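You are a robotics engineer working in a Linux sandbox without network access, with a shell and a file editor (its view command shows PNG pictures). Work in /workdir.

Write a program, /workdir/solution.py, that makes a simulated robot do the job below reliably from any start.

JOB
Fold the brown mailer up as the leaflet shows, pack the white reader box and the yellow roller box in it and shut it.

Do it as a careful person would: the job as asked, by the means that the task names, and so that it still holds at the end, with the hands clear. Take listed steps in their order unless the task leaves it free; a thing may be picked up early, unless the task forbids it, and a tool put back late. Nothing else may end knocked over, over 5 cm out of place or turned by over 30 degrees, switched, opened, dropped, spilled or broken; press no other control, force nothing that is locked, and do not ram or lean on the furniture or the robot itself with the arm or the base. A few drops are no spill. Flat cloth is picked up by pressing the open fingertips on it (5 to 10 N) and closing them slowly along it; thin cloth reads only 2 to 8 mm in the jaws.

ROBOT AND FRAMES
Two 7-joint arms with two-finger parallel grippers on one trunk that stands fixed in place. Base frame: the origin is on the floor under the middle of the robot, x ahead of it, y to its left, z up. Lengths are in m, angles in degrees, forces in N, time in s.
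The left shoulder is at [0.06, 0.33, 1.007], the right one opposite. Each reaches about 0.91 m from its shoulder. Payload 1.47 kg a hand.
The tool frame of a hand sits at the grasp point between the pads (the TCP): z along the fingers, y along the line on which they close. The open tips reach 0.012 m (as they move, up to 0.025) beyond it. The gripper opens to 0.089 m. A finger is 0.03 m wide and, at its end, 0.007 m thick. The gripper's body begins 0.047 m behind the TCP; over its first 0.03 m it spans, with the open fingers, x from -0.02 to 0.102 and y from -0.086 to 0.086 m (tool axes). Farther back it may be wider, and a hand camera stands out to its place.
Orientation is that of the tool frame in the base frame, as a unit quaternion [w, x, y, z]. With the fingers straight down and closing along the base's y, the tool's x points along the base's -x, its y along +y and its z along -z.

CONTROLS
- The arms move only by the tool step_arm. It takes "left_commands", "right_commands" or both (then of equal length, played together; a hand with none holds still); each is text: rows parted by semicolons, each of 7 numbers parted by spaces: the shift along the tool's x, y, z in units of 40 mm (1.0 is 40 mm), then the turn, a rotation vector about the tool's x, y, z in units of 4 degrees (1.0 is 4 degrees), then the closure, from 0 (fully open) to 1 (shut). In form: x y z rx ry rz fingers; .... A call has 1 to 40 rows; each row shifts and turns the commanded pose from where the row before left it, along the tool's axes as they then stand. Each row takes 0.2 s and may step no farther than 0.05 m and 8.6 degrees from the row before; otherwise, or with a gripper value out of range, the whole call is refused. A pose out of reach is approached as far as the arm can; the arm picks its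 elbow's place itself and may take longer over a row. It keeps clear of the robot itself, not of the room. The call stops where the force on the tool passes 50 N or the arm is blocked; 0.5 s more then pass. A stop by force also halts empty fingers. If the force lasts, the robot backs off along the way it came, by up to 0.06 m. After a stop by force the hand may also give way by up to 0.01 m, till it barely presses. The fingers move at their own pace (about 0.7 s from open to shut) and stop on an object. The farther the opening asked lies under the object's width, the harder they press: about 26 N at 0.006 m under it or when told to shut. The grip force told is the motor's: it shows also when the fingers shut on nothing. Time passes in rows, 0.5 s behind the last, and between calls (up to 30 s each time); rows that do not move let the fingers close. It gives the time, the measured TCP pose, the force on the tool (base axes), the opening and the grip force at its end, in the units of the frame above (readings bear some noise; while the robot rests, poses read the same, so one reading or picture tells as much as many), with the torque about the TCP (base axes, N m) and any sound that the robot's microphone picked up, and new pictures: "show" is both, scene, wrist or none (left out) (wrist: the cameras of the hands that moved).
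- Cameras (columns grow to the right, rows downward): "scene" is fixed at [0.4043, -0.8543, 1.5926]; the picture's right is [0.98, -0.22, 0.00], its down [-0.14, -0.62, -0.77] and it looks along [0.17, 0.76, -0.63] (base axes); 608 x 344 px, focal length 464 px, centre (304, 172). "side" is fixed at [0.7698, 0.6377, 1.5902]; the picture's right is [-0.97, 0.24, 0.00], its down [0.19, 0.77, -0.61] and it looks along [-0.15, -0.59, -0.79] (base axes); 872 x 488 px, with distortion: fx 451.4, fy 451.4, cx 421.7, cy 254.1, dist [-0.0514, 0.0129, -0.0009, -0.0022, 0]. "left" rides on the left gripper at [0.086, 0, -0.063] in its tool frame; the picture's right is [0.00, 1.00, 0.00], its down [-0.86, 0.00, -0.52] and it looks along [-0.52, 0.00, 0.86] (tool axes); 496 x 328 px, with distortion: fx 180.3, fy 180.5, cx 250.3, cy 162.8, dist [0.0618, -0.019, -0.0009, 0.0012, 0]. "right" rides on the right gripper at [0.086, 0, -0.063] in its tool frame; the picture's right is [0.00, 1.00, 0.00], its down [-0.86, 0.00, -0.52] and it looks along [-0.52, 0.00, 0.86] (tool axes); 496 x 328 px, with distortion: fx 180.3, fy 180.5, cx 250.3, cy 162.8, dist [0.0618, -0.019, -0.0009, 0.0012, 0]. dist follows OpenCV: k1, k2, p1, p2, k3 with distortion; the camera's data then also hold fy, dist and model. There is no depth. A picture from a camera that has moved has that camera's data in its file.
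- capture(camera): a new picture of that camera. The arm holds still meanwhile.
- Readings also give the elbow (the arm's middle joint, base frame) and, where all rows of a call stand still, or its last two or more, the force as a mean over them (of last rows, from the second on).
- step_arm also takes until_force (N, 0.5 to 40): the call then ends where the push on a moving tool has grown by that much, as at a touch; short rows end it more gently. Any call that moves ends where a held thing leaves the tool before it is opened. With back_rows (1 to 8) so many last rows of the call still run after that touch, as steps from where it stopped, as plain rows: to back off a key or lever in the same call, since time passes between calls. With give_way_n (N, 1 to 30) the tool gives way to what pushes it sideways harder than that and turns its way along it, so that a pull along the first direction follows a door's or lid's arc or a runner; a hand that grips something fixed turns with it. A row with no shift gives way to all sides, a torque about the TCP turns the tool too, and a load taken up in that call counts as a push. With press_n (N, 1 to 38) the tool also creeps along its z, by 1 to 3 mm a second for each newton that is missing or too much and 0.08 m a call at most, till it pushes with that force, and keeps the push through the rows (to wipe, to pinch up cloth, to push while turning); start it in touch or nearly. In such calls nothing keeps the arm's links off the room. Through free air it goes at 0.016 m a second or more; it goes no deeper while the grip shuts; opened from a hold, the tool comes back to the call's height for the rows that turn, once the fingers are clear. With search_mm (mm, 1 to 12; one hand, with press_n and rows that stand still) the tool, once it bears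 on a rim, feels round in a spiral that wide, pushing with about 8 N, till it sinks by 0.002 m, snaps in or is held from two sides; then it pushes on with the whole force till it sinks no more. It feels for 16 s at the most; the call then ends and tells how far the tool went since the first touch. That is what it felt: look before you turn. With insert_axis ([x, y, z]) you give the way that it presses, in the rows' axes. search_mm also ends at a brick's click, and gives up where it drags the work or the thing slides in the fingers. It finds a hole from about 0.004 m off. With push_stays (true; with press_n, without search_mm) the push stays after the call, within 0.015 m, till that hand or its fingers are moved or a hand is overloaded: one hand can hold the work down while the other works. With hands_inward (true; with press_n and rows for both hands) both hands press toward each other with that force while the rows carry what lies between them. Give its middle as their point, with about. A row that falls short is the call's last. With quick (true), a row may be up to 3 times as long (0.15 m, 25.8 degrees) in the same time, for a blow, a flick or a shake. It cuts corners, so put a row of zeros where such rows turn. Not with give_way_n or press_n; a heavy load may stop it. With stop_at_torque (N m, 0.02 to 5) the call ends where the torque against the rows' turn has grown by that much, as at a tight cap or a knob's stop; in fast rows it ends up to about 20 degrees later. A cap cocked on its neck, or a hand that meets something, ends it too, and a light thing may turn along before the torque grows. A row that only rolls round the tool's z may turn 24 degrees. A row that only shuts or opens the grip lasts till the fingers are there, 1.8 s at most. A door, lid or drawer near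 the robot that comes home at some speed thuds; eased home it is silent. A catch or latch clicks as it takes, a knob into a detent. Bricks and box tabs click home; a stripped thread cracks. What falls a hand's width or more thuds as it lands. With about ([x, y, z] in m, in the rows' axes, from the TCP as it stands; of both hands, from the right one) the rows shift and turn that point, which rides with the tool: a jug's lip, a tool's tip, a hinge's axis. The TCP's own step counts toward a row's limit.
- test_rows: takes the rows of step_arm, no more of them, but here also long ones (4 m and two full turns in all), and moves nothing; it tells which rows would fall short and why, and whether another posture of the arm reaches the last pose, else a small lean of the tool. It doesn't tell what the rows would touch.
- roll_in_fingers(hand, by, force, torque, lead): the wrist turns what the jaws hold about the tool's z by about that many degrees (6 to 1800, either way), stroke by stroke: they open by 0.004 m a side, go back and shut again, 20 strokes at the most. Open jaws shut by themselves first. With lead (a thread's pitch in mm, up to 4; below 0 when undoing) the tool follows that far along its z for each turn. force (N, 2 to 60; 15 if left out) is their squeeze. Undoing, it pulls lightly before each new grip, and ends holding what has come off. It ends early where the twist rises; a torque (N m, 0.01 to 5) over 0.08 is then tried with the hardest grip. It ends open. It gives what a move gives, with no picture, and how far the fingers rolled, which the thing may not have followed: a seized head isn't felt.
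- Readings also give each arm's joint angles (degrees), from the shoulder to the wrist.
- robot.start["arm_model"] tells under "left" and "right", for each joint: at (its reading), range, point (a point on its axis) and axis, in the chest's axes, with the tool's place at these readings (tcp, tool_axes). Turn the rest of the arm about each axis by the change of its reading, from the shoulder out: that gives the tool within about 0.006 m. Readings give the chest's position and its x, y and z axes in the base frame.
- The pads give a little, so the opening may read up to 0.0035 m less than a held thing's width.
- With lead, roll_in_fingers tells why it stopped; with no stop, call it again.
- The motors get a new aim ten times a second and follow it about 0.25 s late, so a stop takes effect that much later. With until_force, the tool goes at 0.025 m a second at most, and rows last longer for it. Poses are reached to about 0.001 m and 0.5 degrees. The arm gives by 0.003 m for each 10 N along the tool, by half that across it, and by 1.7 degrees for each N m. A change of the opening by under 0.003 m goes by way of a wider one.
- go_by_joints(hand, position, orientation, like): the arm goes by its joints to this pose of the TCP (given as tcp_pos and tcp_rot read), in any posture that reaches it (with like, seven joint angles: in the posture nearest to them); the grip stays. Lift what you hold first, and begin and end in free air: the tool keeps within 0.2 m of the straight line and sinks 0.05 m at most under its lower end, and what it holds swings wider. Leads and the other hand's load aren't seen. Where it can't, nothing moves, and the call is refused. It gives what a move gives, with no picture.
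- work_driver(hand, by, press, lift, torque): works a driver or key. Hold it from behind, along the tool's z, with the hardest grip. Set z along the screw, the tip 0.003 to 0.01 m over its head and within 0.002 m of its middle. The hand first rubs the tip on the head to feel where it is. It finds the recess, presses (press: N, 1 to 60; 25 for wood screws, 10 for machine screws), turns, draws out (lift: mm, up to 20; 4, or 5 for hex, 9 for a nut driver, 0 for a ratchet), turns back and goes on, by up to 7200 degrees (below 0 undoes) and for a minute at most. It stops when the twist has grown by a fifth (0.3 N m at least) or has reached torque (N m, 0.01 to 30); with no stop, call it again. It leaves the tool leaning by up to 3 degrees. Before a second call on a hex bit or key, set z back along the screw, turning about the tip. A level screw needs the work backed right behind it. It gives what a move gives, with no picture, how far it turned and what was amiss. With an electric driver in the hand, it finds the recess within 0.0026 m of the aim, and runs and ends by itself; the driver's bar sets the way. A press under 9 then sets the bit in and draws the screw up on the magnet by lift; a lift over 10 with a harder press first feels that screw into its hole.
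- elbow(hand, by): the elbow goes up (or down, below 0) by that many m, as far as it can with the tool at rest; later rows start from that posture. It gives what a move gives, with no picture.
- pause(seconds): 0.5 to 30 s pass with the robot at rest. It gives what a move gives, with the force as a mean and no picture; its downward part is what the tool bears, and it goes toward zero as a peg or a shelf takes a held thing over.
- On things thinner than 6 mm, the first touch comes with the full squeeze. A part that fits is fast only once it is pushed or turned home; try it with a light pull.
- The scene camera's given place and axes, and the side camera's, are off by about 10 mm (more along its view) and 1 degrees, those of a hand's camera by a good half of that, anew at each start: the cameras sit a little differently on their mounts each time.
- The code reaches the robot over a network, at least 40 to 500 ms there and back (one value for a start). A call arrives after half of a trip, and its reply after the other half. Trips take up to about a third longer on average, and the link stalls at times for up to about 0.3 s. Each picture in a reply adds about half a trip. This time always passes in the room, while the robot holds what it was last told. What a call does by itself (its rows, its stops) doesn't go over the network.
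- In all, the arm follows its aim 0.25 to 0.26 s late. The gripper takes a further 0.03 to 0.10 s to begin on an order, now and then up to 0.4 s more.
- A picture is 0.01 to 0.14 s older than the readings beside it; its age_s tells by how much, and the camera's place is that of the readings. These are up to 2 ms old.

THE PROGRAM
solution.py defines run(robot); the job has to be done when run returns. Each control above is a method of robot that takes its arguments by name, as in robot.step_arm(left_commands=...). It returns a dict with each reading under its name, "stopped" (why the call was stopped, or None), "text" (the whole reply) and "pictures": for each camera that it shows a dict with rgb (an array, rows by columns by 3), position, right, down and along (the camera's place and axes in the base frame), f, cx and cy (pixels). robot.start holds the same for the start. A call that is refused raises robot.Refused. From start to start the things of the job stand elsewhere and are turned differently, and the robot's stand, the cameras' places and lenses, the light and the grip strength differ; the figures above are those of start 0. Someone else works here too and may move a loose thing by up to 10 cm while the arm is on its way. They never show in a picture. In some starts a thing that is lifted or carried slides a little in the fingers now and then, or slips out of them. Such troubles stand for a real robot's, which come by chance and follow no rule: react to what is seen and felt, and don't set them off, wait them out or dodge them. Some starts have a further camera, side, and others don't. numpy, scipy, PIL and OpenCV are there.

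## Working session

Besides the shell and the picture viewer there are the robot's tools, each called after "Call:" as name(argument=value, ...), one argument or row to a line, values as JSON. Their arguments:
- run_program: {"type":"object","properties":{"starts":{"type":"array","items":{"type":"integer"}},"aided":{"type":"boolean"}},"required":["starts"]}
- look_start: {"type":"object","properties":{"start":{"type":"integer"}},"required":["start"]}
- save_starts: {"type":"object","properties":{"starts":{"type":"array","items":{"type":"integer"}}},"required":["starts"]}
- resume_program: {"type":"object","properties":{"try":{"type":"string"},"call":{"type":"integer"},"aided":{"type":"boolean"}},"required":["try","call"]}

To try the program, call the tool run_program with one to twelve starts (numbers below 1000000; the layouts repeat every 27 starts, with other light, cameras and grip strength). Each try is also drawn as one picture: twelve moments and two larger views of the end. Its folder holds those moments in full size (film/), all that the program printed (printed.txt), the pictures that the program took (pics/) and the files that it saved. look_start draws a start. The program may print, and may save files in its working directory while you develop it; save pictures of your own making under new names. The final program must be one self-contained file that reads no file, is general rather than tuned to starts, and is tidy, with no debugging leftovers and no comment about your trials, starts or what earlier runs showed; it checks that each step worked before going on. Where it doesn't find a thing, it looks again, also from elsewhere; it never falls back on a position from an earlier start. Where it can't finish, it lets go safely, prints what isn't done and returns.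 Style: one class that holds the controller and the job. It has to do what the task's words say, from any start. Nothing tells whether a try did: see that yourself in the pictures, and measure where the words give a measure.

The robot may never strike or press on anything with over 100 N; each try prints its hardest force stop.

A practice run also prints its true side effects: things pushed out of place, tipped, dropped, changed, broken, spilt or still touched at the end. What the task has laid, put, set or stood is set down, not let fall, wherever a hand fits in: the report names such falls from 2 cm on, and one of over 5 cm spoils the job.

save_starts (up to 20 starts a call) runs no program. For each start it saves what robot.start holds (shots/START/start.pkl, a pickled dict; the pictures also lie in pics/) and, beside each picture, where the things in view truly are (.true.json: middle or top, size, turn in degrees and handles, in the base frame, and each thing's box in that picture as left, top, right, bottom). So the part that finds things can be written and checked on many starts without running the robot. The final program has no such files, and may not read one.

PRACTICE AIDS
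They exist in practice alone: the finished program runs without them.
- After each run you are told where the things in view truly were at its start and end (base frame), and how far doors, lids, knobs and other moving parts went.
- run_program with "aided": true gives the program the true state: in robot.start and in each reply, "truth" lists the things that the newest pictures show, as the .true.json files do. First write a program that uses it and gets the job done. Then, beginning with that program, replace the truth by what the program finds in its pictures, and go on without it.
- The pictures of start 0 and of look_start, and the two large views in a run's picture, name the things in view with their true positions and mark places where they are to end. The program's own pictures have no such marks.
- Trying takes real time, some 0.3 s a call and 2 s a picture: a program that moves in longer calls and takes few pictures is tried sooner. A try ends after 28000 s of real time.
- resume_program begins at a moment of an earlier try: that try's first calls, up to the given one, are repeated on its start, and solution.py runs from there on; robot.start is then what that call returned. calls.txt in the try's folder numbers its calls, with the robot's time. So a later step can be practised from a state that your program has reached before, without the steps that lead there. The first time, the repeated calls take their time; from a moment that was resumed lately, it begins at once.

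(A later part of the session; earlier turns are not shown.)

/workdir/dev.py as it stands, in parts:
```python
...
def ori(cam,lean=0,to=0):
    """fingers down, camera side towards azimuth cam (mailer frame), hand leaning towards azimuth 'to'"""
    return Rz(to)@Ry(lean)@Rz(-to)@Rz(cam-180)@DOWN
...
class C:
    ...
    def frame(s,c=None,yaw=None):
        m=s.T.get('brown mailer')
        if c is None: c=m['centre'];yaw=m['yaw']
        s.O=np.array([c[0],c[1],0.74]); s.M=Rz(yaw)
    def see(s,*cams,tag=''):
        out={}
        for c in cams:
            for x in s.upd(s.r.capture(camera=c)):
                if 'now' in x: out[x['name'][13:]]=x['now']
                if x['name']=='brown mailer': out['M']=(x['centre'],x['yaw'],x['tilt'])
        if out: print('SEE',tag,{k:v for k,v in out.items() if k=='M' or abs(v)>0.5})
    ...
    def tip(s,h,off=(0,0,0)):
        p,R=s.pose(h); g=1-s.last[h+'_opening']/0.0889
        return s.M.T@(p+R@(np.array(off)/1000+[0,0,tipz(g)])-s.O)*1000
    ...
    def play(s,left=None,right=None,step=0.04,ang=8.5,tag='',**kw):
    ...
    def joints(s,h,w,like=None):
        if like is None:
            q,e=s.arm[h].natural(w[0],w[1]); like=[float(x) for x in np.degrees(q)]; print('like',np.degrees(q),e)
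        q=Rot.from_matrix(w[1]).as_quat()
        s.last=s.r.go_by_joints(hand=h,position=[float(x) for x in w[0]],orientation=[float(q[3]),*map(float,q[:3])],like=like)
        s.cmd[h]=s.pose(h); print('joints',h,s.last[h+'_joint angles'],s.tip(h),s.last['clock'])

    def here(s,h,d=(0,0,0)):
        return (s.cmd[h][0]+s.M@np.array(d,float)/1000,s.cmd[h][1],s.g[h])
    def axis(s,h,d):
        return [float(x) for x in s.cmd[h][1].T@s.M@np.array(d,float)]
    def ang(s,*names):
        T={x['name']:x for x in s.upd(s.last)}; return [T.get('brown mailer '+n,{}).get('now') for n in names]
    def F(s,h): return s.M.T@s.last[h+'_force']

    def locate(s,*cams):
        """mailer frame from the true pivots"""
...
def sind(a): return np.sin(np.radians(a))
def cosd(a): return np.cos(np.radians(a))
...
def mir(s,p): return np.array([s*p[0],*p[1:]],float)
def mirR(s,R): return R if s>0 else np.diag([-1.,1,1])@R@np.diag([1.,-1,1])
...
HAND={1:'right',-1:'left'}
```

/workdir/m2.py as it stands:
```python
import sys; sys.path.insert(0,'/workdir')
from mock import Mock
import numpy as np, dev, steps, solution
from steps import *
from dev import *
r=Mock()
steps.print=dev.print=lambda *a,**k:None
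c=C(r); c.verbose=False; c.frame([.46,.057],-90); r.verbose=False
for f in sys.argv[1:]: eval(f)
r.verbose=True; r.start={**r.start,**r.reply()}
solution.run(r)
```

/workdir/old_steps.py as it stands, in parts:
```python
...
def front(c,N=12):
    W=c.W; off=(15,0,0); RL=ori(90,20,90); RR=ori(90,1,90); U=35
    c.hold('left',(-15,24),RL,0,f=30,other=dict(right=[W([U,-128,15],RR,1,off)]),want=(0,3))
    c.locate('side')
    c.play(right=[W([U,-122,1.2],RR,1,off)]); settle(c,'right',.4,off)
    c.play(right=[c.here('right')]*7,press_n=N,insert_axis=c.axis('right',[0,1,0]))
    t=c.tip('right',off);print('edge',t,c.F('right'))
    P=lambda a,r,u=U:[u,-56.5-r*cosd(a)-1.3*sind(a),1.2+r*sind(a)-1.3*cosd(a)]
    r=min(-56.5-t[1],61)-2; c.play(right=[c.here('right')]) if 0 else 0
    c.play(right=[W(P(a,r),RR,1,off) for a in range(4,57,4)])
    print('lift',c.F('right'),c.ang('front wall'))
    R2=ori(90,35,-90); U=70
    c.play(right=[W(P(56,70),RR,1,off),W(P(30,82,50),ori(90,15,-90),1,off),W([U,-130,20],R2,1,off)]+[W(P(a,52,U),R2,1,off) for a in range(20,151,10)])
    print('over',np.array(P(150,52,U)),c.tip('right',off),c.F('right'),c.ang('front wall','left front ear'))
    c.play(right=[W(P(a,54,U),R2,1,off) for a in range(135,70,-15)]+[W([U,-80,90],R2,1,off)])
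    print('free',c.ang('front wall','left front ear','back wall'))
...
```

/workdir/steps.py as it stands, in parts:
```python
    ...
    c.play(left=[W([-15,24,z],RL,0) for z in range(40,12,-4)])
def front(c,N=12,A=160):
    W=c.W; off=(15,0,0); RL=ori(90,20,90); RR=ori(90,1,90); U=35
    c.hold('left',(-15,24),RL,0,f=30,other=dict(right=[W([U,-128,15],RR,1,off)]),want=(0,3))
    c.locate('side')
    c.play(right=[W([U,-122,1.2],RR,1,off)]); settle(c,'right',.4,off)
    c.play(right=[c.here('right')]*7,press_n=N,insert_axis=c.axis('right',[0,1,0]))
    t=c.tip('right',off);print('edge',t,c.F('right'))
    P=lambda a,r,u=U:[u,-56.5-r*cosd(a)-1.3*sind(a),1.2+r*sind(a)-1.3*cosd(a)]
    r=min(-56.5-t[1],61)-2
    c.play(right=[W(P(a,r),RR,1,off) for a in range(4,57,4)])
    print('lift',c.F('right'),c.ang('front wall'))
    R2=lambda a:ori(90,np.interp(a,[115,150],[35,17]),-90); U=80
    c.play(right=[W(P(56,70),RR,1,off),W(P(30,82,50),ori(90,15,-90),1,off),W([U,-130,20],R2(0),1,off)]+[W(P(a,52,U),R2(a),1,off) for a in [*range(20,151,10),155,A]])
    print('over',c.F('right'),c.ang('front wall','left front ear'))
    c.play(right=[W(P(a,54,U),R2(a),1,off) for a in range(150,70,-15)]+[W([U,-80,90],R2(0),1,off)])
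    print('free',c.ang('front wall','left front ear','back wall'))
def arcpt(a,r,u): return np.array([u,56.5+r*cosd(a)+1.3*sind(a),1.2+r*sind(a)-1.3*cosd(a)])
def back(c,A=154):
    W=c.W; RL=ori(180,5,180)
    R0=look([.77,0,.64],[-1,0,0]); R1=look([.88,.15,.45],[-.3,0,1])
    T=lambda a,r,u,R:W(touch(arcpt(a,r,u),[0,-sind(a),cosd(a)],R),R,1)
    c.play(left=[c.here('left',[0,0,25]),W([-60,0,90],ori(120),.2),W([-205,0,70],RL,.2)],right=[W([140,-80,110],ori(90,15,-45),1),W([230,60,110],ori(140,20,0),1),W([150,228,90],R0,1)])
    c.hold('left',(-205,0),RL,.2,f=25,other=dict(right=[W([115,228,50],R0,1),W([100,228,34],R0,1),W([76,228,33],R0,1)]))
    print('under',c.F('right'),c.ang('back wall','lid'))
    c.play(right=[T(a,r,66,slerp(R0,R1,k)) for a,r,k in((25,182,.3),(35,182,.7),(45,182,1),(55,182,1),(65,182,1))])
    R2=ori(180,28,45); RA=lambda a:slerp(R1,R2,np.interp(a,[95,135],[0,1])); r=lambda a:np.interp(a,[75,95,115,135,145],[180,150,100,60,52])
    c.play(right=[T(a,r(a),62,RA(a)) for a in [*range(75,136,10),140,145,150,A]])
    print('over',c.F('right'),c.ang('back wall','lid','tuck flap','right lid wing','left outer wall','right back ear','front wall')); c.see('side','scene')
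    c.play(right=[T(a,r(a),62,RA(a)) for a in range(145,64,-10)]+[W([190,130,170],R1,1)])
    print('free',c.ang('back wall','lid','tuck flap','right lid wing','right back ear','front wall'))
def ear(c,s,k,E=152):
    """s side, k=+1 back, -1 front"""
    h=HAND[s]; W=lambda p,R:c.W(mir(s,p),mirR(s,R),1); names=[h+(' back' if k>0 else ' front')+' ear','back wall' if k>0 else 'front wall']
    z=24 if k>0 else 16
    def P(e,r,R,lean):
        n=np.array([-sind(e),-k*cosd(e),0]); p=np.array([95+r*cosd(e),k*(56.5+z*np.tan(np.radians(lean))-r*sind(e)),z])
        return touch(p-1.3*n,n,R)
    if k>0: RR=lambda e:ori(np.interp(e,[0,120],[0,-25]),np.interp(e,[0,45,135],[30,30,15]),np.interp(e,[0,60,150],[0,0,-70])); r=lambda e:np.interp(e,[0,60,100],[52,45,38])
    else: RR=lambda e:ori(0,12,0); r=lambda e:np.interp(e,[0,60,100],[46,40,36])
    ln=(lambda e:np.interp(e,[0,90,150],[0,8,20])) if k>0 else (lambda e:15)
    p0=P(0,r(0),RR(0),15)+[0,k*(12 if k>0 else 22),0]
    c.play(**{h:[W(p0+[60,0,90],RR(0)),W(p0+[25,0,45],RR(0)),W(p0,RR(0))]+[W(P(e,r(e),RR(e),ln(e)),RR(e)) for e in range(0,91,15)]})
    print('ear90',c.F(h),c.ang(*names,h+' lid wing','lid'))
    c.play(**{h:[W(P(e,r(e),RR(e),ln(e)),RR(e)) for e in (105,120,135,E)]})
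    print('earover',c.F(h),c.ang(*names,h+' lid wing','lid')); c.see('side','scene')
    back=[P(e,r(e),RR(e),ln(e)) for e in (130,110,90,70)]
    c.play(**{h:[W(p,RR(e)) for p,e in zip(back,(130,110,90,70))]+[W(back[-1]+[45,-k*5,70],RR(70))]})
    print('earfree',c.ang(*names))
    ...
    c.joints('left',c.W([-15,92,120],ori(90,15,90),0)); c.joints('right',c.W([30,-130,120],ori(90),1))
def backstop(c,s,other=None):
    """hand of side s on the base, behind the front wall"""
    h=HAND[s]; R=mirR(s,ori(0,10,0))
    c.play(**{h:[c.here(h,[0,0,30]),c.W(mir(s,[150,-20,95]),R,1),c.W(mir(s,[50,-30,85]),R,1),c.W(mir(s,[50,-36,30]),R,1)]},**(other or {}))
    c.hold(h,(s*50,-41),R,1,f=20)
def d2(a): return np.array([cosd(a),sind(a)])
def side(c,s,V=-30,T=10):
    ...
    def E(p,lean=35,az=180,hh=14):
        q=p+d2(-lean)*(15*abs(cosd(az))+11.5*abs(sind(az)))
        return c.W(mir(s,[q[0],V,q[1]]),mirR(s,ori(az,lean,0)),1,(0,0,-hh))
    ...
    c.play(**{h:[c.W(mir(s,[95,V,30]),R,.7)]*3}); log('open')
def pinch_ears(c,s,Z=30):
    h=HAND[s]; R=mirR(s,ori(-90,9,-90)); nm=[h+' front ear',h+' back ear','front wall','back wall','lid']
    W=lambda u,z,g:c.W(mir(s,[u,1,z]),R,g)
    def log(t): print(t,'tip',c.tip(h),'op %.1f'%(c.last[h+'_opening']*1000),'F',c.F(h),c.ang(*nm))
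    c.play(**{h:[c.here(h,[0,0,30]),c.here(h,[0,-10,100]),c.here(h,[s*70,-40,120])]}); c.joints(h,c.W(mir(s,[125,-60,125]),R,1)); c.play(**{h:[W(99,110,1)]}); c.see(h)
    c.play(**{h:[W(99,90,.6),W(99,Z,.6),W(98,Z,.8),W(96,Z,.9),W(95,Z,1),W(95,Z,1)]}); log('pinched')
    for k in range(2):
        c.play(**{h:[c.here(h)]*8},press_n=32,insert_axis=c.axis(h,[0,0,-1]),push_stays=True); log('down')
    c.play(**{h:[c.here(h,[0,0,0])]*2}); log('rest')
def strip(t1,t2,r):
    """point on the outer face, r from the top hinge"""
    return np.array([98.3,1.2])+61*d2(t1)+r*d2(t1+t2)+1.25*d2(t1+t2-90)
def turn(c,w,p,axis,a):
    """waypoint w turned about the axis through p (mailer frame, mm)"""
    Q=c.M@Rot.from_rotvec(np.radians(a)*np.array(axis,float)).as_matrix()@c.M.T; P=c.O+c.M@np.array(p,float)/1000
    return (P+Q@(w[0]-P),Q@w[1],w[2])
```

Call:
resume_program(
  try="019_start25",
  call=13,
  aided=true,
)

```text
start 25: the program ran to its end; ended at 88 s after 26 calls; force stops 1, the hardest at 50 N; side effects: spares front is still touched; spares right front ear is still touched; picture: runs/030_start25/film.png
truly, at the start (base frame, m): brown mailer middle [0.459, 0.057, 0.741], turned -91.0 degrees; white reader box middle [0.629, -0.264, 0.749], turned 149.0 degrees; brown mailer inside top [0.463, 0.057, 0.743], turned -91.0 degrees; yellow roller box middle [0.692, 0.27, 0.749], turned 108.0 degrees; brown mailer left inner wall middle [0.461, 0.253, 0.741], turned to 0.0 degrees (shut 90.0, open 0.0); brown mailer left wall top middle [0.461, 0.22, 0.741], turned to 0.0 degrees (shut 90.0, open 0.0); brown mailer left outer wall middle [0.461, 0.186, 0.741], turned to -0.0 degrees (shut 90.0, open 0.0); brown mailer left front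 ear middle [0.375, 0.178, 0.741], turned to -0.0 degrees (shut 90.0, open 0.0); red keypad box middle [0.508, 0.344, 0.749], turned -99.0 degrees; brown mailer left back ear middle [0.546, 0.176, 0.741], turned to 0.0 degrees (shut 90.0, open 0.0); spare printer module middle [0.607, 0.294, 0.756], turned -68.0 degrees; brown mailer front wall middle [0.373, 0.058, 0.741], turned to 0.0 degrees (shut 90.0, open 0.0); brown mailer right inner wall middle [0.458, -0.139, 0.741], turned to 0.0 degrees (shut 90.0, open 0.0); brown mailer right wall top middle [0.458, -0.106, 0.741], turned to 0.0 degrees (shut 90.0, open 0.0); brown mailer left lid wing middle [0.633, 0.165, 0.741], turned to 0.0 degrees (shut 90.0, open 0.0); brown mailer back wall middle [0.547, 0.056, 0.741], turned to -0.0 degrees (shut 90.0, open 0.0)
truly, at the end (base frame, m): brown mailer middle [0.462, 0.056, 0.742], turned -89.0 degrees; white reader box middle [0.629, -0.264, 0.749], turned 149.0 degrees; brown mailer inside top [0.466, 0.056, 0.743], turned -89.0 degrees; yellow roller box middle [0.692, 0.27, 0.749], turned 108.0 degrees; brown mailer right front ear middle [0.389, -0.063, 0.767], turned to -22.2 degrees (shut 90.0, open 0.0); brown mailer front wall middle [0.396, 0.055, 0.771], turned to 72.9 degrees (shut 90.0, open 0.0); brown mailer left front ear middle [0.386, 0.173, 0.767], turned to -21.7 degrees (shut 90.0, open 0.0); brown mailer left outer wall middle [0.46, 0.185, 0.742], turned to 0.1 degrees (shut 90.0, open 0.0); brown mailer right wall top middle [0.464, -0.107, 0.742], turned to -0.0 degrees (shut 90.0, open 0.0); brown mailer right outer wall middle [0.463, -0.073, 0.742], turned to 0.4 degrees (shut 90.0, open 0.0); brown mailer right inner wall middle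 [0.464, -0.14, 0.743], turned to -0.0 degrees (shut 90.0, open 0.0); brown mailer back wall middle [0.528, 0.057, 0.771], turned to 71.8 degrees (shut 90.0, open 0.0); brown mailer left wall top middle [0.459, 0.219, 0.742], turned to -0.1 degrees (shut 90.0, open 0.0); brown mailer left back ear middle [0.527, 0.177, 0.769], turned to -2.6 degrees (shut 90.0, open 0.0); brown mailer left inner wall middle [0.459, 0.252, 0.742], turned to 0.1 degrees (shut 90.0, open 0.0); brown mailer lid middle [0.554, 0.058, 0.852], turned to 0.9 degrees (shut 90.0, open 0.0)
truly, parts that move: brown mailer left inner wall turns from 90 (shut) to 0 (open) degrees: 0 at the start, 0 to 0.8 on the way, 0.1 at the end; brown mailer left wall top turns from 90 (shut) to 0 (open) degrees: 0 at the start, -0.1 to 0.9 on the way, -0.1 at the end; brown mailer left outer wall turns from 90 (shut) to 0 (open) degrees: -0 at the start, -0 to 1.4 on the way, 0.1 at the end; brown mailer left front ear turns from 90 (shut) to 0 (open) degrees: -0 at the start, -37.3 to -0 on the way, -21.7 at the end; brown mailer left back ear turns from 90 (shut) to 0 (open) degrees: 0 at the start, -12.4 to 0.2 on the way, -2.6 at the end; brown mailer front wall turns from 90 (shut) to 0 (open) degrees: 0 at the start, 0 to 150.5 on the way, 72.9 at the end; brown mailer right inner wall turns from 90 (shut) to 0 (open) degrees: 0 at the start, 0 to 0 on the way, -0 at the end; brown mailer right wall top turns from 90 (shut) to 0 (open) degrees: 0 at the start, 0 to 0 on the way, -0 at the end
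hold left [-15.3  24.2   7.1] [-0.6 -1.  28.8]
LOC [0.461, 0.056, 0.741] -90.3 0 {'back wall': 25.8, 'front wall': 1.2, 'left lid wing': 0.6} t 34.4
edge [  35.  -117.2   -0.6] [  1.5 -10.4   1.7]
lift [ 1.8 -6.9  3.3] [59.9]
over [  5.1 -14.5  16. ] [150.5, -37.3]
free [77.7, -25.3, 25.6]
LOC [0.462, 0.056, 0.741] -90.0 0 {'back wall': 25.6, 'right front ear': -25.3, 'front wall': 77.7, 'left front ear': -25.3, 'left lid wing': 0.6} t 51.1
hold left [-205.4    0.1    3.5] [ 1.9 -2.2 24.5]
under [-0.1  0.  -0.3] [None, 0.1]
over [ 3.1  4.1 16.5] [140.9, 1.9, None, 0.1, -0.0, -6.6, None]
SEE  {'M': ([0.462, 0.056, 0.741], -90.0, 0), 'right back ear': -12.4, 'back wall': 143.2, 'left back ear': -12.4, 'lid': 1.9, 'right front ear': -25.3}
free [None, None, -0.6, 0.1, -2.6, None]
LOC [0.462, 0.056, 0.742] -89.6 0 {'left back ear': -2.6, 'left front ear': -25.2, 'right back ear': -2.6, 'tuck flap': -0.6} t 72.7
like [ 14.4   3.2   0.  127.1  15.8  47.8  93.6] 2.825042276090812e-08
joints right [25.7, 3.6, -11.4, 126.8, 16.8, 48.1, 92.9] [230.3  40.4 129.3] 77.6
   (left the tool: again)
hold left [-49.1 -41.7   6.8] [ 1.  -0.6 20.9]
STOP stopped in row 9 (right hand): the force on the tool passed its limit at 50 N (the readings are from after the stop); the commanded pose is now the measured one
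SEE  {'M': ([0.462, 0.056, 0.742], -89.0, 0), 'right front ear': -22.2, 'front wall': 73.0, 'left front ear': -21.7, 'back wall': 71.8, 'left back ear': -2.6, 'lid': 0.9}
```

```bash
cd /workdir
python - <<'E'
src=open('/workdir/steps.py').read()
src=src.replace('def front(c,N=12,A=160)','def front(c,N=12,A=149)').replace("[*range(20,151,10),155,A]","[*range(20,141,10),A]").replace("range(150,70,-15)","range(135,70,-15)").replace('def back(c,A=154)','def back(c,A=149)').replace("140,145,150,A]","140,145,A]")
a=src.index('def pinch_ears'); b=src.index('\ndef ',a+5) if '\ndef ' in src[a+5:] else len(src)
src=src[:a]+'''def EP(c,s,u,z,g): return c.W(mir(s,[u,1,z]),mirR(s,ori(-90,9,-90)),g)
def pinch_ears(c,s,Z=26):
    h=HAND[s]; nm=[h+' front ear',h+' back ear','front wall','back wall','lid']
    W=lambda u,z,g:EP(c,s,u,z,g)
    c.see(h)
    c.play(**{h:[W(99,90,.6),W(99,Z,.6),W(98,Z,.8),W(96,Z,.9),W(95,Z,1),W(95,Z,1)]}); print('pinched',c.tip(h),c.F(h),c.ang(*nm))
def press(c,h,f,n=8,**kw):
    out=c.M.T@(c.cmd[h][0]-c.arm[h].P[0]); d=np.r_[-.2*f*out[:2]/np.linalg.norm(out[:2]),0]
    c.play(**{h:[c.here(h,d*k) for k in np.interp(range(n),[1,n-3],[0,1])]},press_n=f,insert_axis=c.axis(h,[0,0,-1]),push_stays=True)
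def drag(c,s):
    h=HAND[s]; nm=[h+' front ear',h+' back ear','front wall','back wall','lid']
    press(c,h,28,12); print('dragged',c.tip(h),c.F(h),c.ang(*nm))
def upright(c,s):
    """s = side to be rolled over"""
    h,o=HAND[s],HAND[-s]
    c.play(**{o:[c.here(o,[0,0,30]),c.here(o,[0,-10,100]),c.here(o,[-s*70,-40,120])]})
    for k in(s,-s): c.joints(HAND[k],c.W(mir(k,[125,-60,125]),mirR(k,ori(-90,9,-90)),1))
    c.play(**{HAND[k]:[EP(c,k,99,110,.6)] for k in(s,-s)})
    pinch_ears(c,s); drag(c,s); c.locate('side'); pinch_ears(c,-s,24)
    c.play(**{h:[c.here(h,[0,0,3])]+[EP(c,s,95,9,.8)]*2+[EP(c,s,97,30,.7),EP(c,s,99,100,.7)]}); drag(c,-s)
'''+src[b:]
open('/workdir/steps.py','w').write(src)
E
cat > solution.py <<'E'
import sys; sys.path.insert(0,'/workdir')
from steps import *
def run(robot):
    c=C(robot); c.verbose=False; c.frame([.462,.0555],-89.9)
    upright(c,-1); c.locate('side'); side(c,-1)
    print(c.last['text'][:300])
E
python m2.py "c.joints('left',c.W([-170,60,95],mirR(-1,ori(0,20,0)),1))" "c.joints('right',c.W([55,-20,5],ori(0,10,0),1))" 2>&1 | cut -c1-150 | awk '{for(i=1;i<NF;i++) if($i=="hands"&&($(i+1)<35||$(i+3)<25)) print} /IKERR/ || /rror/'
```

```text
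(no output)
```

Call:
resume_program(
  try="023_start25",
  call=75,
  aided=true,
)

```text
start 25: the program ran to its end; ended at 209 s after 43 calls; force stops 0; side effects: spares right front ear is still touched; spares right back ear is still touched; picture: runs/031_start25/film.png
truly, at the start (base frame, m): brown mailer middle [0.459, 0.057, 0.741], turned -91.0 degrees; white reader box middle [0.629, -0.264, 0.749], turned 149.0 degrees; brown mailer inside top [0.463, 0.057, 0.743], turned -91.0 degrees; yellow roller box middle [0.692, 0.27, 0.749], turned 108.0 degrees; brown mailer left inner wall middle [0.461, 0.253, 0.741], turned to 0.0 degrees (shut 90.0, open 0.0); brown mailer left wall top middle [0.461, 0.22, 0.741], turned to 0.0 degrees (shut 90.0, open 0.0); brown mailer left outer wall middle [0.461, 0.186, 0.741], turned to -0.0 degrees (shut 90.0, open 0.0); brown mailer left front ear middle [0.375, 0.178, 0.741], turned to -0.0 degrees (shut 90.0, open 0.0); red keypad box middle [0.508, 0.344, 0.749], turned -99.0 degrees; brown mailer left back ear middle [0.546, 0.176, 0.741], turned to 0.0 degrees (shut 90.0, open 0.0); spare printer module middle [0.607, 0.294, 0.756], turned -68.0 degrees; brown mailer front wall middle [0.373, 0.058, 0.741], turned to 0.0 degrees (shut 90.0, open 0.0); brown mailer right inner wall middle [0.458, -0.139, 0.741], turned to 0.0 degrees (shut 90.0, open 0.0); brown mailer right wall top middle [0.458, -0.106, 0.741], turned to 0.0 degrees (shut 90.0, open 0.0); brown mailer left lid wing middle [0.633, 0.165, 0.741], turned to 0.0 degrees (shut 90.0, open 0.0); brown mailer back wall middle [0.547, 0.056, 0.741], turned to -0.0 degrees (shut 90.0, open 0.0)
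truly, at the end (base frame, m): brown mailer middle [0.463, 0.053, 0.742], turned -89.0 degrees; white reader box middle [0.629, -0.264, 0.749], turned 149.0 degrees; yellow roller box middle [0.692, 0.27, 0.749], turned 108.0 degrees; brown mailer left front ear middle [0.432, 0.148, 0.77], turned to 88.9 degrees (shut 90.0, open 0.0); brown mailer right front ear middle [0.434, -0.042, 0.77], turned to 90.2 degrees (shut 90.0, open 0.0); brown mailer right back ear middle [0.494, -0.041, 0.77], turned to 90.2 degrees (shut 90.0, open 0.0); brown mailer right outer wall middle [0.464, -0.076, 0.742], turned to 0.8 degrees (shut 90.0, open 0.0); brown mailer left back ear middle [0.493, 0.153, 0.77], turned to 78.8 degrees (shut 90.0, open 0.0); brown mailer left outer wall middle [0.462, 0.182, 0.742], turned to -0.0 degrees (shut 90.0, open 0.0); brown mailer right wall top middle [0.465, -0.11, 0.742], turned to 0.0 degrees (shut 90.0, open 0.0); brown mailer left wall top middle [0.461, 0.216, 0.744], turned to 21.1 degrees (shut 90.0, open 0.0); brown mailer right lid wing middle [0.51, -0.056, 0.857], turned to 0.2 degrees (shut 90.0, open 0.0); brown mailer front wall middle [0.408, 0.053, 0.772], turned to 92.4 degrees (shut 90.0, open 0.0); brown mailer left lid wing middle [0.508, 0.163, 0.858], turned to 0.5 degrees (shut 90.0, open 0.0); brown mailer right inner wall middle [0.465, -0.143, 0.742], turned to -0.0 degrees (shut 90.0, open 0.0); brown mailer left inner wall middle [0.461, 0.247, 0.756], turned to -0.9 degrees (shut 90.0, open 0.0)
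truly, parts that move: brown mailer left inner wall turns from 90 (shut) to 0 (open) degrees: 0 at the start, -0.9 to 12.5 on the way, -0.9 at the end; brown mailer left wall top turns from 90 (shut) to 0 (open) degrees: 0 at the start, -0.1 to 44.4 on the way, 21.1 at the end; brown mailer left outer wall turns from 90 (shut) to 0 (open) degrees: -0 at the start, -0.5 to 6.1 on the way, -0 at the end; brown mailer left front ear turns from 90 (shut) to 0 (open) degrees: -0 at the start, -0 to 88.9 on the way, 88.9 at the end; brown mailer left back ear turns from 90 (shut) to 0 (open) degrees: 0 at the start, 0 to 89 on the way, 78.8 at the end; brown mailer front wall turns from 90 (shut) to 0 (open) degrees: 0 at the start, 0 to 92.4 on the way, 92.4 at the end; brown mailer right inner wall turns from 90 (shut) to 0 (open) degrees: 0 at the start, 0 to 0 on the way, -0 at the end; brown mailer right wall top turns from 90 (shut) to 0 (open) degrees: 0 at the start, 0 to 0 on the way, 0 at the end
1.8, 91.1]
up tip [-109.1  -30.   106.6] op 0.1 F [ 0.4 -0.  -1. ] [ 0.3 -2.8 20.2] [None, None, None, 78.4, 78.8, 92.4, 91.8]
SEE  {'M': ([0.463, 0.053, 0.742], -89.0, 0), 'right front ear': 90.2, 'right back ear': 90.2, 'right outer wall': 1.0, 'left front ear': 78.4, 'front wall': 92.4, 'back wall': 91.9, 'left back ear': 78.8, 'lid': 6.3}
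45 tip [-77.5 -29.9  88.7] op 0.1 F [ 0.6  0.9 -0.1] [ 0.4 -1.7 20.2] [None, None, None, 78.4, 78.8, 92.4, 91.9]
SEE  {'M': ([0.463, 0.053, 0.742], -89.0, 0), 'right front ear': 90.2, 'right back ear': 90.2, 'right outer wall': 1.0, 'left front ear': 78.4, 'left back ear': 78.8, 'front wall': 92.4, 'lid': 6.3, 'back wall': 91.9}
90 tip [-90.1 -30.5  63.7] op 62.4 F [0.3 0.1 0.5] [ 0.5 -2.2 20.4] [-0.5, None, None, 78.4, 78.8, 92.4, 92.0]
SEE  {'M': ([0.463, 0.053, 0.742], -89.0, 0), 'right front ear': 90.2, 'right back ear': 90.2, 'right outer wall': 1.0, 'left front ear': 78.4, 'left back ear': 78.8, 'front wall': 92.4, 'back wall': 92.0}
120 tip [-78.4 -29.6  43. ] op 44.5 F [-1.1  0.4  0.1] [ 2.2 -2.8 20.2] [-0.0, 21.1, None, 84.5, 78.8, 92.4, None]
150 tip [-87.  -30.3  34.2] op 25.9 F [-1.1 -0.3  0.8] [ 1.  -2.  20.2] [-0.0, 21.1, None, 85.1, 78.8, 92.4, None]
SEE  {'M': ([0.463, 0.053, 0.742], -89.0, 0), 'right front ear': 90.2, 'left front ear': 85.2, 'right back ear': 90.2, 'right outer wall': 0.8, 'left back ear': 78.8, 'front wall': 92.4, 'left wall top': 21.1}
180 tip [-94.9 -29.6  30.2] op 9.1 F [-0.5  0.4  0.6] [ 0.8 -2.5 19.8] [-0.0, 21.1, None, 85.8, 78.8, 92.4, None]
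SEE  {'M': ([0.463, 0.053, 0.742], -89.0, 0), 'left front ear': 85.8, 'right front ear': 90.2, 'right back ear': 90.2, 'right outer wall': 0.8, 'left back ear': 78.8, 'left wall top': 21.1, 'front wall': 92.4}
pinch tip [-96.  -29.9  30. ] op 3.7 F [-2.2 -0.3  1.1] [ 0.7 -2.1 20.2] [-0.0, 21.1, None, 88.0, 78.8, 92.4, None]
SEE  {'M': ([0.463, 0.053, 0.742], -89.0, 0), 'left front ear': 88.9, 'right front ear': 90.2, 'right back ear': 90.2, 'right outer wall': 0.8, 'left back ear': 78.8, 'left wall top': 21.1, 'front wall': 92.4}
open tip [-95.2 -30.2  29.8] op 26.8 F [-0.2  0.3 -0.2] [ 0.6 -1.9 18.8] [-0.0, 21.1, None, 88.9, 78.8, 92.4, None]
clock: 208.9
left_tcp_pos: [0.4308, 0.1478, 0.7946]
left_tcp_rot: [-0.002, -0.007, 1.0, 0.0]
left_force: [0.3, 0.2, -0.2]
left_mean force: [0.16, -0.21, -0.02]
left_moment: [0.05, 0.01, 0.0]
left_opening: 0.0268
left_grip_force: 0.1
left_joint angles: [23.4, 7.6, 2.7, 140.4, -0.4, 32.2, -152.7]
left
```

```bash
cd /workdir; cut -c1-230 runs/031_start25/printed.txt | head -24
```

```text
like [  25.4  -18.3    0.   151.7   -6.2   38.6 -149.9] 1.1403686258111902e-07
joints left [27.5, -18.2, -2.3, 151.7, -6.9, 38.7, -149.5] [-125.1  -60.   124.9] 147.3
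like [  39.6   -6.2    0.   139.7   -8.9   39.9 -134. ] 5.3032171085438605e-08
joints right [41.6, -6.2, -1.9, 139.8, -9.4, 39.9, -133.7] [125.1 -59.4 124.8] 153.2
SEE  {'M': ([0.462, 0.056, 0.741], -90.0, 0), 'left front ear': 78.3, 'right front ear': 78.1, 'left back ear': 78.8, 'right back ear': 81.7, 'lid': 6.6, 'front wall': 69.1}
pinched [-94.9   0.5  26.8] [-1.2 -0.3  3. ] [86.6, 86.8, 69.1, 66.4, None]
dragged [-93.    1.6   5.1] [ 0.7 -2.1 28.5] [88.9, 89.0, 92.4, 88.2, 6.3]
LOC [0.462, 0.053, 0.742] -89.3 0 {'left front ear': 88.9, 'left back ear': 89.0, 'left outer wall': 0.6, 'right front ear': 78.0, 'right back ear': 81.6, 'front wall': 92.4, 'back wall': 88.2, 'lid': 6.3} t 161.2
SEE  {'M': ([0.462, 0.053, 0.742], -89.0, 0), 'left front ear': 88.9, 'left back ear': 89.0, 'left outer wall': 0.6, 'right front ear': 78.0, 'right back ear': 81.6, 'front wall': 92.4, 'back wall': 88.2, 'lid': 6.3}
pinched [95.3 -0.  24.3] [-1.1  1.7  0.2] [89.5, 89.5, 92.4, None, None]
dragged [94.6 -0.1 22.3] [ 3.2 -3.1 26.9] [90.6, 90.6, 92.4, 89.1, None]
LOC [0.462, 0.053, 0.741] -89.3 0 {'right front ear': 90.6, 'right back ear': 90.6, 'left front ear': 78.4, 'left back ear': 78.9, 'front wall': 92.4, 'back wall': 89.2} t 170.6
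like [ -15.2   -2.1   -0.   141.6   40.9   58.  -132.2] 4.2618430630696533e-08
joints left [5.5, -2.3, -20.6, 141.9, 40.4, 57.3, -132.0] [-248.9  -30.4   99.6] 173.2
SEE  {'M': ([0.462, 0.053, 0.741], -89.0, 0), 'right front ear': 90.7, 'right back ear': 90.7, 'front wall': 92.4, 'back wall': 89.7, 'lid': 6.3}
tilted tip [-248.9  -30.8   99.9] op 27.0 F [-0.1 -0.1  0.1] [ 0.4 -3.4 23.3] [None, -0.1, 0.1, None, None, 92.4, 90.3]
SEE  {'M': ([0.462, 0.052, 0.759], -89.0, 10), 'right front ear': 90.5, 'right back ear': 90.5, 'right outer wall': 10.3, 'front wall': 92.4, 'back wall': 90.4, 'lid': 6.3}
under tip [-214.8  -30.    22.6] op 0.1 F [ 0.4 -0.5  0.7] [-0.3 -4.3 23.1] [0.3, 0.5, 0.3, None, None, 92.4, 90.5]
flat tip [-201.   -29.7   63.1] op 0.1 F [-1.4  0.6 -1.1] [ 3.7 -2.8 23.6] [6.0, 44.4, 12.5, 78.8, None, 91.8, 91.1]
pressed tip [-201.2  -29.6   63. ] op 0.1 F [ 0.4  0.1 -2.1] [ 2.2 -3.5 20.1] [6.1, 44.4, 12.5, 79.1, None, 91.8, 91.1]
up tip [-109.1  -30.   106.6] op 0.1 F [ 0.4 -0.  -1. ] [ 0.3 -2.8 20.2] [None, None, None, 78.4, 78.8, 92.4, 91.8]
SEE  {'M': ([0.463, 0.053, 0.742], -89.0, 0), 'right front ear': 90.2, 'right back ear': 90.2, 'right outer wall': 1.0, 'left front ear': 78.4, 'front wall': 92.4, 'back wall': 91.9, 'left back ear': 78.8, 'lid': 6.3}
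45 tip [-77.5 -29.9  88.7] op 0.1 F [ 0.6  0.9 -0.1] [ 0.4 -1.7 20.2] [None, None, None, 78.4, 78.8, 92.4, 91.9]
SEE  {'M': ([0.463, 0.053, 0.742], -89.0, 0), 'right front ear': 90.2, 'right back ear': 90.2, 'right outer wall': 1.0, 'left front ear': 78.4, 'left back ear': 78.8, 'front wall': 92.4, 'lid': 6.3, 'back wall': 91.9}
```

```bash
cd /workdir
python - <<'E'
import re
src=open('steps.py').read()
parts=re.split(r'(?m)^(?=def )',src); head=parts[0]; D={}
for p in parts[1:]: D[p[4:p.index('(')]]=p.rstrip()+'\n'
for k in('backstop','upright','side'): D.pop(k)
D['ear']=D['ear'].replace('(12 if k>0 else 22)','(14 if k>0 else 30)').replace("; c.see('side','scene')",'').replace("z=24 if k>0","z=20 if k>0")
D['pinch_ears']='''def pinch_ears(c,s,Z=26):
    h=HAND[s]; nm=[h+' front ear',h+' back ear','front wall','back wall',h+' outer wall']
    W=lambda u,z,g:EP(c,s,u,z,g)
    c.joints(h,c.W(mir(s,[110,-50,140]),mirR(s,ori(-90,9,-90)),.7)); c.play(**{h:[W(100,110,.7)]}); c.see(h)
    c.play(**{h:[W(100,90,.7),W(100,Z+4,.7),W(98,Z,.8),W(96,Z,.9),W(95,Z,1),W(95,Z,1)]}); print('pinched',c.tip(h),c.F(h),c.ang(*nm))
'''
D['new']='''def FW(c,s,r,g,a=75,u=50): return c.W(mir(s,[u,-56.5-r*cosd(a),1.2+r*sind(a)]),mirR(s,ori(0,90-a,-90)),g)
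def grab(c,s,press_n=15):
    h=HAND[s]
    c.play(**{h:[FW(c,s,110,.55,72),FW(c,s,60,.55,72),FW(c,s,18,.55,72),FW(c,s,18,.8,73),FW(c,s,18,1),FW(c,s,18,1)]})
    if press_n: press(c,h,press_n,6)
    c.locate('side'); print('grab',c.tip(h),c.F(h),c.last[h+'_opening'])
def drop(c,s):
    h=HAND[s]
    c.play(**{h:[FW(c,s,18,1),FW(c,s,18,.7),FW(c,s,18,.6,72),FW(c,s,110,.6,72),c.W(mir(s,[200,-40,170]),mirR(s,ori(0,10,0)),1)]})
def edge(a,t): return np.array([-98.3,1.2])+196.6*d2(a)+128*d2(a+t)
def EG(c,s,V,p,lean=35,az=180,hh=14):
    q=p+d2(-lean)*(15*abs(cosd(az))+11.5*abs(sind(az)))
    return c.W(mir(s,[q[0],V,q[1]]),mirR(s,ori(az,lean,0)),1,(0,0,-hh))
def logger(c,s):
    h=HAND[s]; o=HAND[-s]; nm=[h+x for x in(' outer wall',' wall top',' inner wall',' front ear',' back ear')]+['front wall','back wall']
    def log(t): print(t,'tip',c.tip(h),'op %.1f'%(c.last[h+'_opening']*1000),'F',c.F(h),c.F(o),c.ang(*nm))
    return log
def raise_(c,s,V=-10,T=9):
    h=HAND[s]; o=HAND[-s]; log=logger(c,s); E=lambda *a,**k:EG(c,s,V,*a,**k)
    w0=FW(c,-s,18,1); tilt=lambda a:turn(c,w0,[-s*98.3,0,0],[0,-s,0],a)
    c.joints(h,E(np.array([245,120]))); c.see(h,'side')
    c.play(**{o:[tilt(a) for a in np.linspace(0,T,6)]}); log('tilted'); c.see('side')
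    c.play(**{h:[E(edge(T,0)+[20,10],hh=28),E(edge(T,0)+[10,-3],hh=28),E(edge(T,0),hh=28)]})
    ks=np.linspace(.1,1,10)
    c.play(**{h:[E(edge(T*(1-k),40*k),hh=28-14*k) for k in ks],o:[tilt(T*(1-k)) for k in ks]}); log('flat')
    up=lambda t:E(edge(0,t),np.interp(t,[40,85],[35,0]),180,np.interp(t,[50,80],[14,22]))
    c.play(**{h:[up(t) for t in np.arange(45,96,5)]}); log('up')
    c.play(**{h:[up(t) for t in range(85,34,-10)]+[E(edge(0,35)+[35,10]),E(np.array([245,170]))]}); log('free')
def roll(c,s,V=-30):
    h=HAND[s]; log=logger(c,s); E=lambda *a,**k:EG(c,s,V,*a,**k)
    def A(q,w=0,d=4.6,lean=0,hh=0): return c.W(mir(s,[q[0],V,q[1]]),mirR(s,ori(-90,lean,0)),1-w/88.9,(0,s*(w/2+d),-hh))
    c.joints(h,E(np.array([245,150]))); c.see(h,'side')
    c.play(**{h:[E(edge(0,25)+[25,15])]+[E(edge(0,t),np.interp(t,[40,80],[35,0]),np.interp(t,[60,90],[180,270]),np.interp(t,[50,80],[14,22])) for t in np.arange(25,91,5)]}); log('up')
    c.play(**{h:[A(strip(90,t,47),0,11.5,0,7.5) for t in range(5,46,5)]}); log(45)
    c.play(**{h:[A(strip(90,45+4.5*i,46),6.2*i,6) for i in range(1,11)]}); log(90); c.see(h)
    def P3(t,r):
        f=90+t; q=np.array([91.4,62.2])+r*d2(f)+1.25*d2(f-90); return A(q,100-q[0],0)
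    c.play(**{h:[P3(t,r) for t,r in((100,43),(110,42),(120,40))]}); log(120)
    c.play(**{h:[P3(t,r) for t,r in((130,38),(140,36),(150,33))]}); log(150)
    c.play(**{h:[P3(t,r) for t,r in((160,32),(170,32),(180,32))]}); log(180); c.see(h)
    R=mirR(s,ori(-90))
    c.play(**{h:[c.W(mir(s,[95,V,30]),R,.95)]*3}); log('pinch')
    c.play(**{h:[c.W(mir(s,[95,V,30]),R,.7)]*3}); log('open'); c.see(h)
'''
open('steps.py','w').write(head+''.join(D.values()))
E
cat > solution.py <<'E'
import sys; sys.path.insert(0,'/workdir')
from steps import *
def run(robot):
    c=C(robot); c.verbose=False; c.frame([.461,.056],-90.0); c.g['left']=0.2
    c.joints('right',c.W([230,40,130],ori(0,12,0),1))
    c.play(left=[c.here('left',[0,0,30]),c.W([-150,-40,120],mirR(-1,ori(0,10,0)),.5)])
    grab(c,-1); ear(c,1,-1); ear(c,1,1); drop(c,-1)
    grab(c,1); ear(c,-1,-1); ear(c,-1,1); raise_(c,-1); drop(c,1)
    c.joints('left',FW(c,-1,130,.55,72)); c.locate('side'); grab(c,-1,0); raise_(c,1); drop(c,-1); c.locate('side')
    pinch_ears(c,1); drag(c,1); c.locate('side'); roll(c,-1)
E
python m2.py "c.joints('left',c.W([-205,0,4],ori(180,5,180),.2))" "c.joints('right',c.W([190,130,170],look([.88,.15,.45],[-.3,0,1]),1))" 2>&1 | cut -c1-150 | awk '{for(i=1;i<NF;i++) if($i=="hands"&&($(i+1)<25||$(i+3)<20)) print} /IKERR/ || /rror/'
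```

```text
(no output)
```

Call:
resume_program(
  try="021_start25",
  call=35,
  aided=true,
)

```text
start 25: the program crashed; ended at 197 s after 57 calls; force stops 0; side effects: spares right front ear is still touched; picture: runs/032_start25/film.png
truly, at the start (base frame, m): brown mailer middle [0.459, 0.057, 0.741], turned -91.0 degrees; white reader box middle [0.629, -0.264, 0.749], turned 149.0 degrees; brown mailer inside top [0.463, 0.057, 0.743], turned -91.0 degrees; yellow roller box middle [0.692, 0.27, 0.749], turned 108.0 degrees; brown mailer left inner wall middle [0.461, 0.253, 0.741], turned to 0.0 degrees (shut 90.0, open 0.0); brown mailer left wall top middle [0.461, 0.22, 0.741], turned to 0.0 degrees (shut 90.0, open 0.0); brown mailer left outer wall middle [0.461, 0.186, 0.741], turned to -0.0 degrees (shut 90.0, open 0.0); brown mailer left front ear middle [0.375, 0.178, 0.741], turned to -0.0 degrees (shut 90.0, open 0.0); red keypad box middle [0.508, 0.344, 0.749], turned -99.0 degrees; brown mailer left back ear middle [0.546, 0.176, 0.741], turned to 0.0 degrees (shut 90.0, open 0.0); spare printer module middle [0.607, 0.294, 0.756], turned -68.0 degrees; brown mailer front wall middle [0.373, 0.058, 0.741], turned to 0.0 degrees (shut 90.0, open 0.0); brown mailer right inner wall middle [0.458, -0.139, 0.741], turned to 0.0 degrees (shut 90.0, open 0.0); brown mailer right wall top middle [0.458, -0.106, 0.741], turned to 0.0 degrees (shut 90.0, open 0.0); brown mailer left lid wing middle [0.633, 0.165, 0.741], turned to 0.0 degrees (shut 90.0, open 0.0); brown mailer back wall middle [0.547, 0.056, 0.741], turned to -0.0 degrees (shut 90.0, open 0.0)
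truly, at the end (base frame, m): brown mailer middle [0.459, 0.059, 0.742], turned -90.0 degrees; white reader box middle [0.629, -0.264, 0.749], turned 149.0 degrees; brown mailer inside top [0.463, 0.059, 0.744], turned -90.0 degrees; yellow roller box middle [0.692, 0.27, 0.749], turned 108.0 degrees; brown mailer right outer wall middle [0.46, -0.063, 0.762], turned to 41.6 degrees (shut 90.0, open 0.0); brown mailer right front ear middle [0.429, -0.037, 0.77], turned to 89.5 degrees (shut 90.0, open 0.0); brown mailer right back ear middle [0.507, -0.042, 0.778], turned to 76.5 degrees (shut 90.0, open 0.0); brown mailer right wall top middle [0.46, -0.088, 0.784], turned to 1.2 degrees (shut 90.0, open 0.0); brown mailer right inner wall middle [0.46, -0.113, 0.807], turned to 1.3 degrees (shut 90.0, open 0.0); brown mailer front wall middle [0.404, 0.058, 0.773], turned to 92.4 degrees (shut 90.0, open 0.0); brown mailer back wall middle [0.529, 0.059, 0.77], turned to 63.2 degrees (shut 90.0, open 0.0); brown mailer left inner wall middle [0.458, 0.234, 0.804], turned to 1.1 degrees (shut 90.0, open 0.0); brown mailer right lid wing middle [0.563, -0.051, 0.848], turned to 0.2 degrees (shut 90.0, open 0.0); brown mailer lid middle [0.562, 0.058, 0.848], turned to 6.1 degrees (shut 90.0, open 0.0); brown mailer left wall top middle [0.458, 0.208, 0.782], turned to 1.0 degrees (shut 90.0, open 0.0); red keypad box middle [0.508, 0.344, 0.749], turned -99.0 degrees
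truly, parts that move: brown mailer left inner wall turns from 90 (shut) to 0 (open) degrees: 0 at the start, 0 to 7.5 on the way, 1.1 at the end; brown mailer left wall top turns from 90 (shut) to 0 (open) degrees: 0 at the start, -0.1 to 8.9 on the way, 1 at the end; brown mailer left outer wall turns from 90 (shut) to 0 (open) degrees: -0 at the start, -0 to 90.9 on the way, 42.2 at the end; brown mailer left front ear turns from 90 (shut) to 0 (open) degrees: -0 at the start, -7.2 to 146.2 on the way, 74.6 at the end; brown mailer left back ear turns from 90 (shut) to 0 (open) degrees: 0 at the start, -0.6 to 151.2 on the way, 77.2 at the end; brown mailer front wall turns from 90 (shut) to 0 (open) degrees: 0 at the start, 0 to 92.4 on the way, 92.4 at the end; brown mailer right inner wall turns from 90 (shut) to 0 (open) degrees: 0 at the start, 0 to 7.1 on the way, 1.3 at the end; brown mailer right wall top turns from 90 (shut) to 0 (open) degrees: 0 at the start, 0 to 8.4 on the way, 1.2 at the end
78358721866e-08
joints right [38.8, -4.8, 2.0, 135.4, -8.6, 42.8, -133.4] [109.7 -50.1 139.8] 182.7
SEE  {'M': ([0.46, 0.057, 0.741], -90.0, 0), 'right inner wall': 1.3, 'right wall top': 1.3, 'right front ear': 75.1, 'right back ear': 77.0, 'right outer wall': 42.4, 'left inner wall': 1.3, 'lid': 6.1, 'front wall': 74.1, 'back wall': 63.3, 'left wall top': 1.3}
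pinched [94.8  0.1 26.5] [-0.5  0.6  0.2] [88.8, 77.1, 73.6, 63.2, 42.1]
dragged [94.6  4.3 10.1] [ 3.4  1.8 28.4] [89.2, 76.5, 92.4, 63.2, 6.1]
LOC [0.459, 0.058, 0.742] -89.6 1 {'right outer wall': 41.6, 'right front ear': 89.2, 'right back ear': 76.5, 'right wall top': 1.2, 'right inner wall': 1.3, 'front wall': 92.4, 'back wall': 63.2, 'left inner wall': 1.1, 'lid': 6.1, 'left wall top': 1.0} t 190.0
like [ -16.7   -5.8   -0.   140.2   38.3   62.8 -129.5] 5.647235740429742e-08
joints left [-13.6, -5.7, -3.1, 140.1, 37.9, 62.7, -129.1] [-249.5  -29.9  130.3] 196.0
SEE  {'M': ([0.459, 0.058, 0.742], -90.0, 1), 'right outer wall': 41.6, 'right front ear': 89.5, 'right back ear': 76.5, 'right wall top': 1.2, 'right inner wall': 1.3, 'front wall': 92.4, 'back wall': 63.2, 'left inner wall': 1.1, 'lid': 6.1, 'left wall top': 1.0}
Traceback (most recent call last):
  File "solution.py", line 10, in run
    pinch_ears(c,1); drag(c,1); c.locate('side'); roll(c,-1)
                                                  ~~~~^^^^^^
  File "/workdir/steps.py", line 123, in roll
    c.play(**{h:[E(edge(0,25)+[25,15])]+[E(edge(0,t),np.interp(t,[40,80],[35,0]),np.interp(t,[60,90],[180,270]),np.interp(t,[50,80],[14,22])) for t in np.arange(25,91,5)]}); log('up')
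    ~~~~~~^^^^^^^^^^^^^^^^^^^^^^^^^^^^^^^^^^^^^^^^^^^^^^^^^^^^^^^^^^^^^^^^^^^^^^^^^^^^^^^^^^^^^^^^^^^^^^^^^^^^^^^^^^^^^^^^^^^^^^^^^^^^^^^^^^^^^^^^^^^^^^^^^^^^^^^^^^^^^^^^^^
  File "/workdir/dev.py", line 66, in play
    s.last=s.r.step_arm(**{h+'_commands':';'.join(r[a:a+40]) for h,r in rows.items()},**kw)
           ~~~~~~~~~~~~^^^^^^^^^^^^^^^^^^^^^^^^^^^^^^^^^^^^^^^^^^^^^^^^^^^^^^^^^^^^^^^^^^^^
Refused: row 20 steps farther than a row can; nothing moved
```

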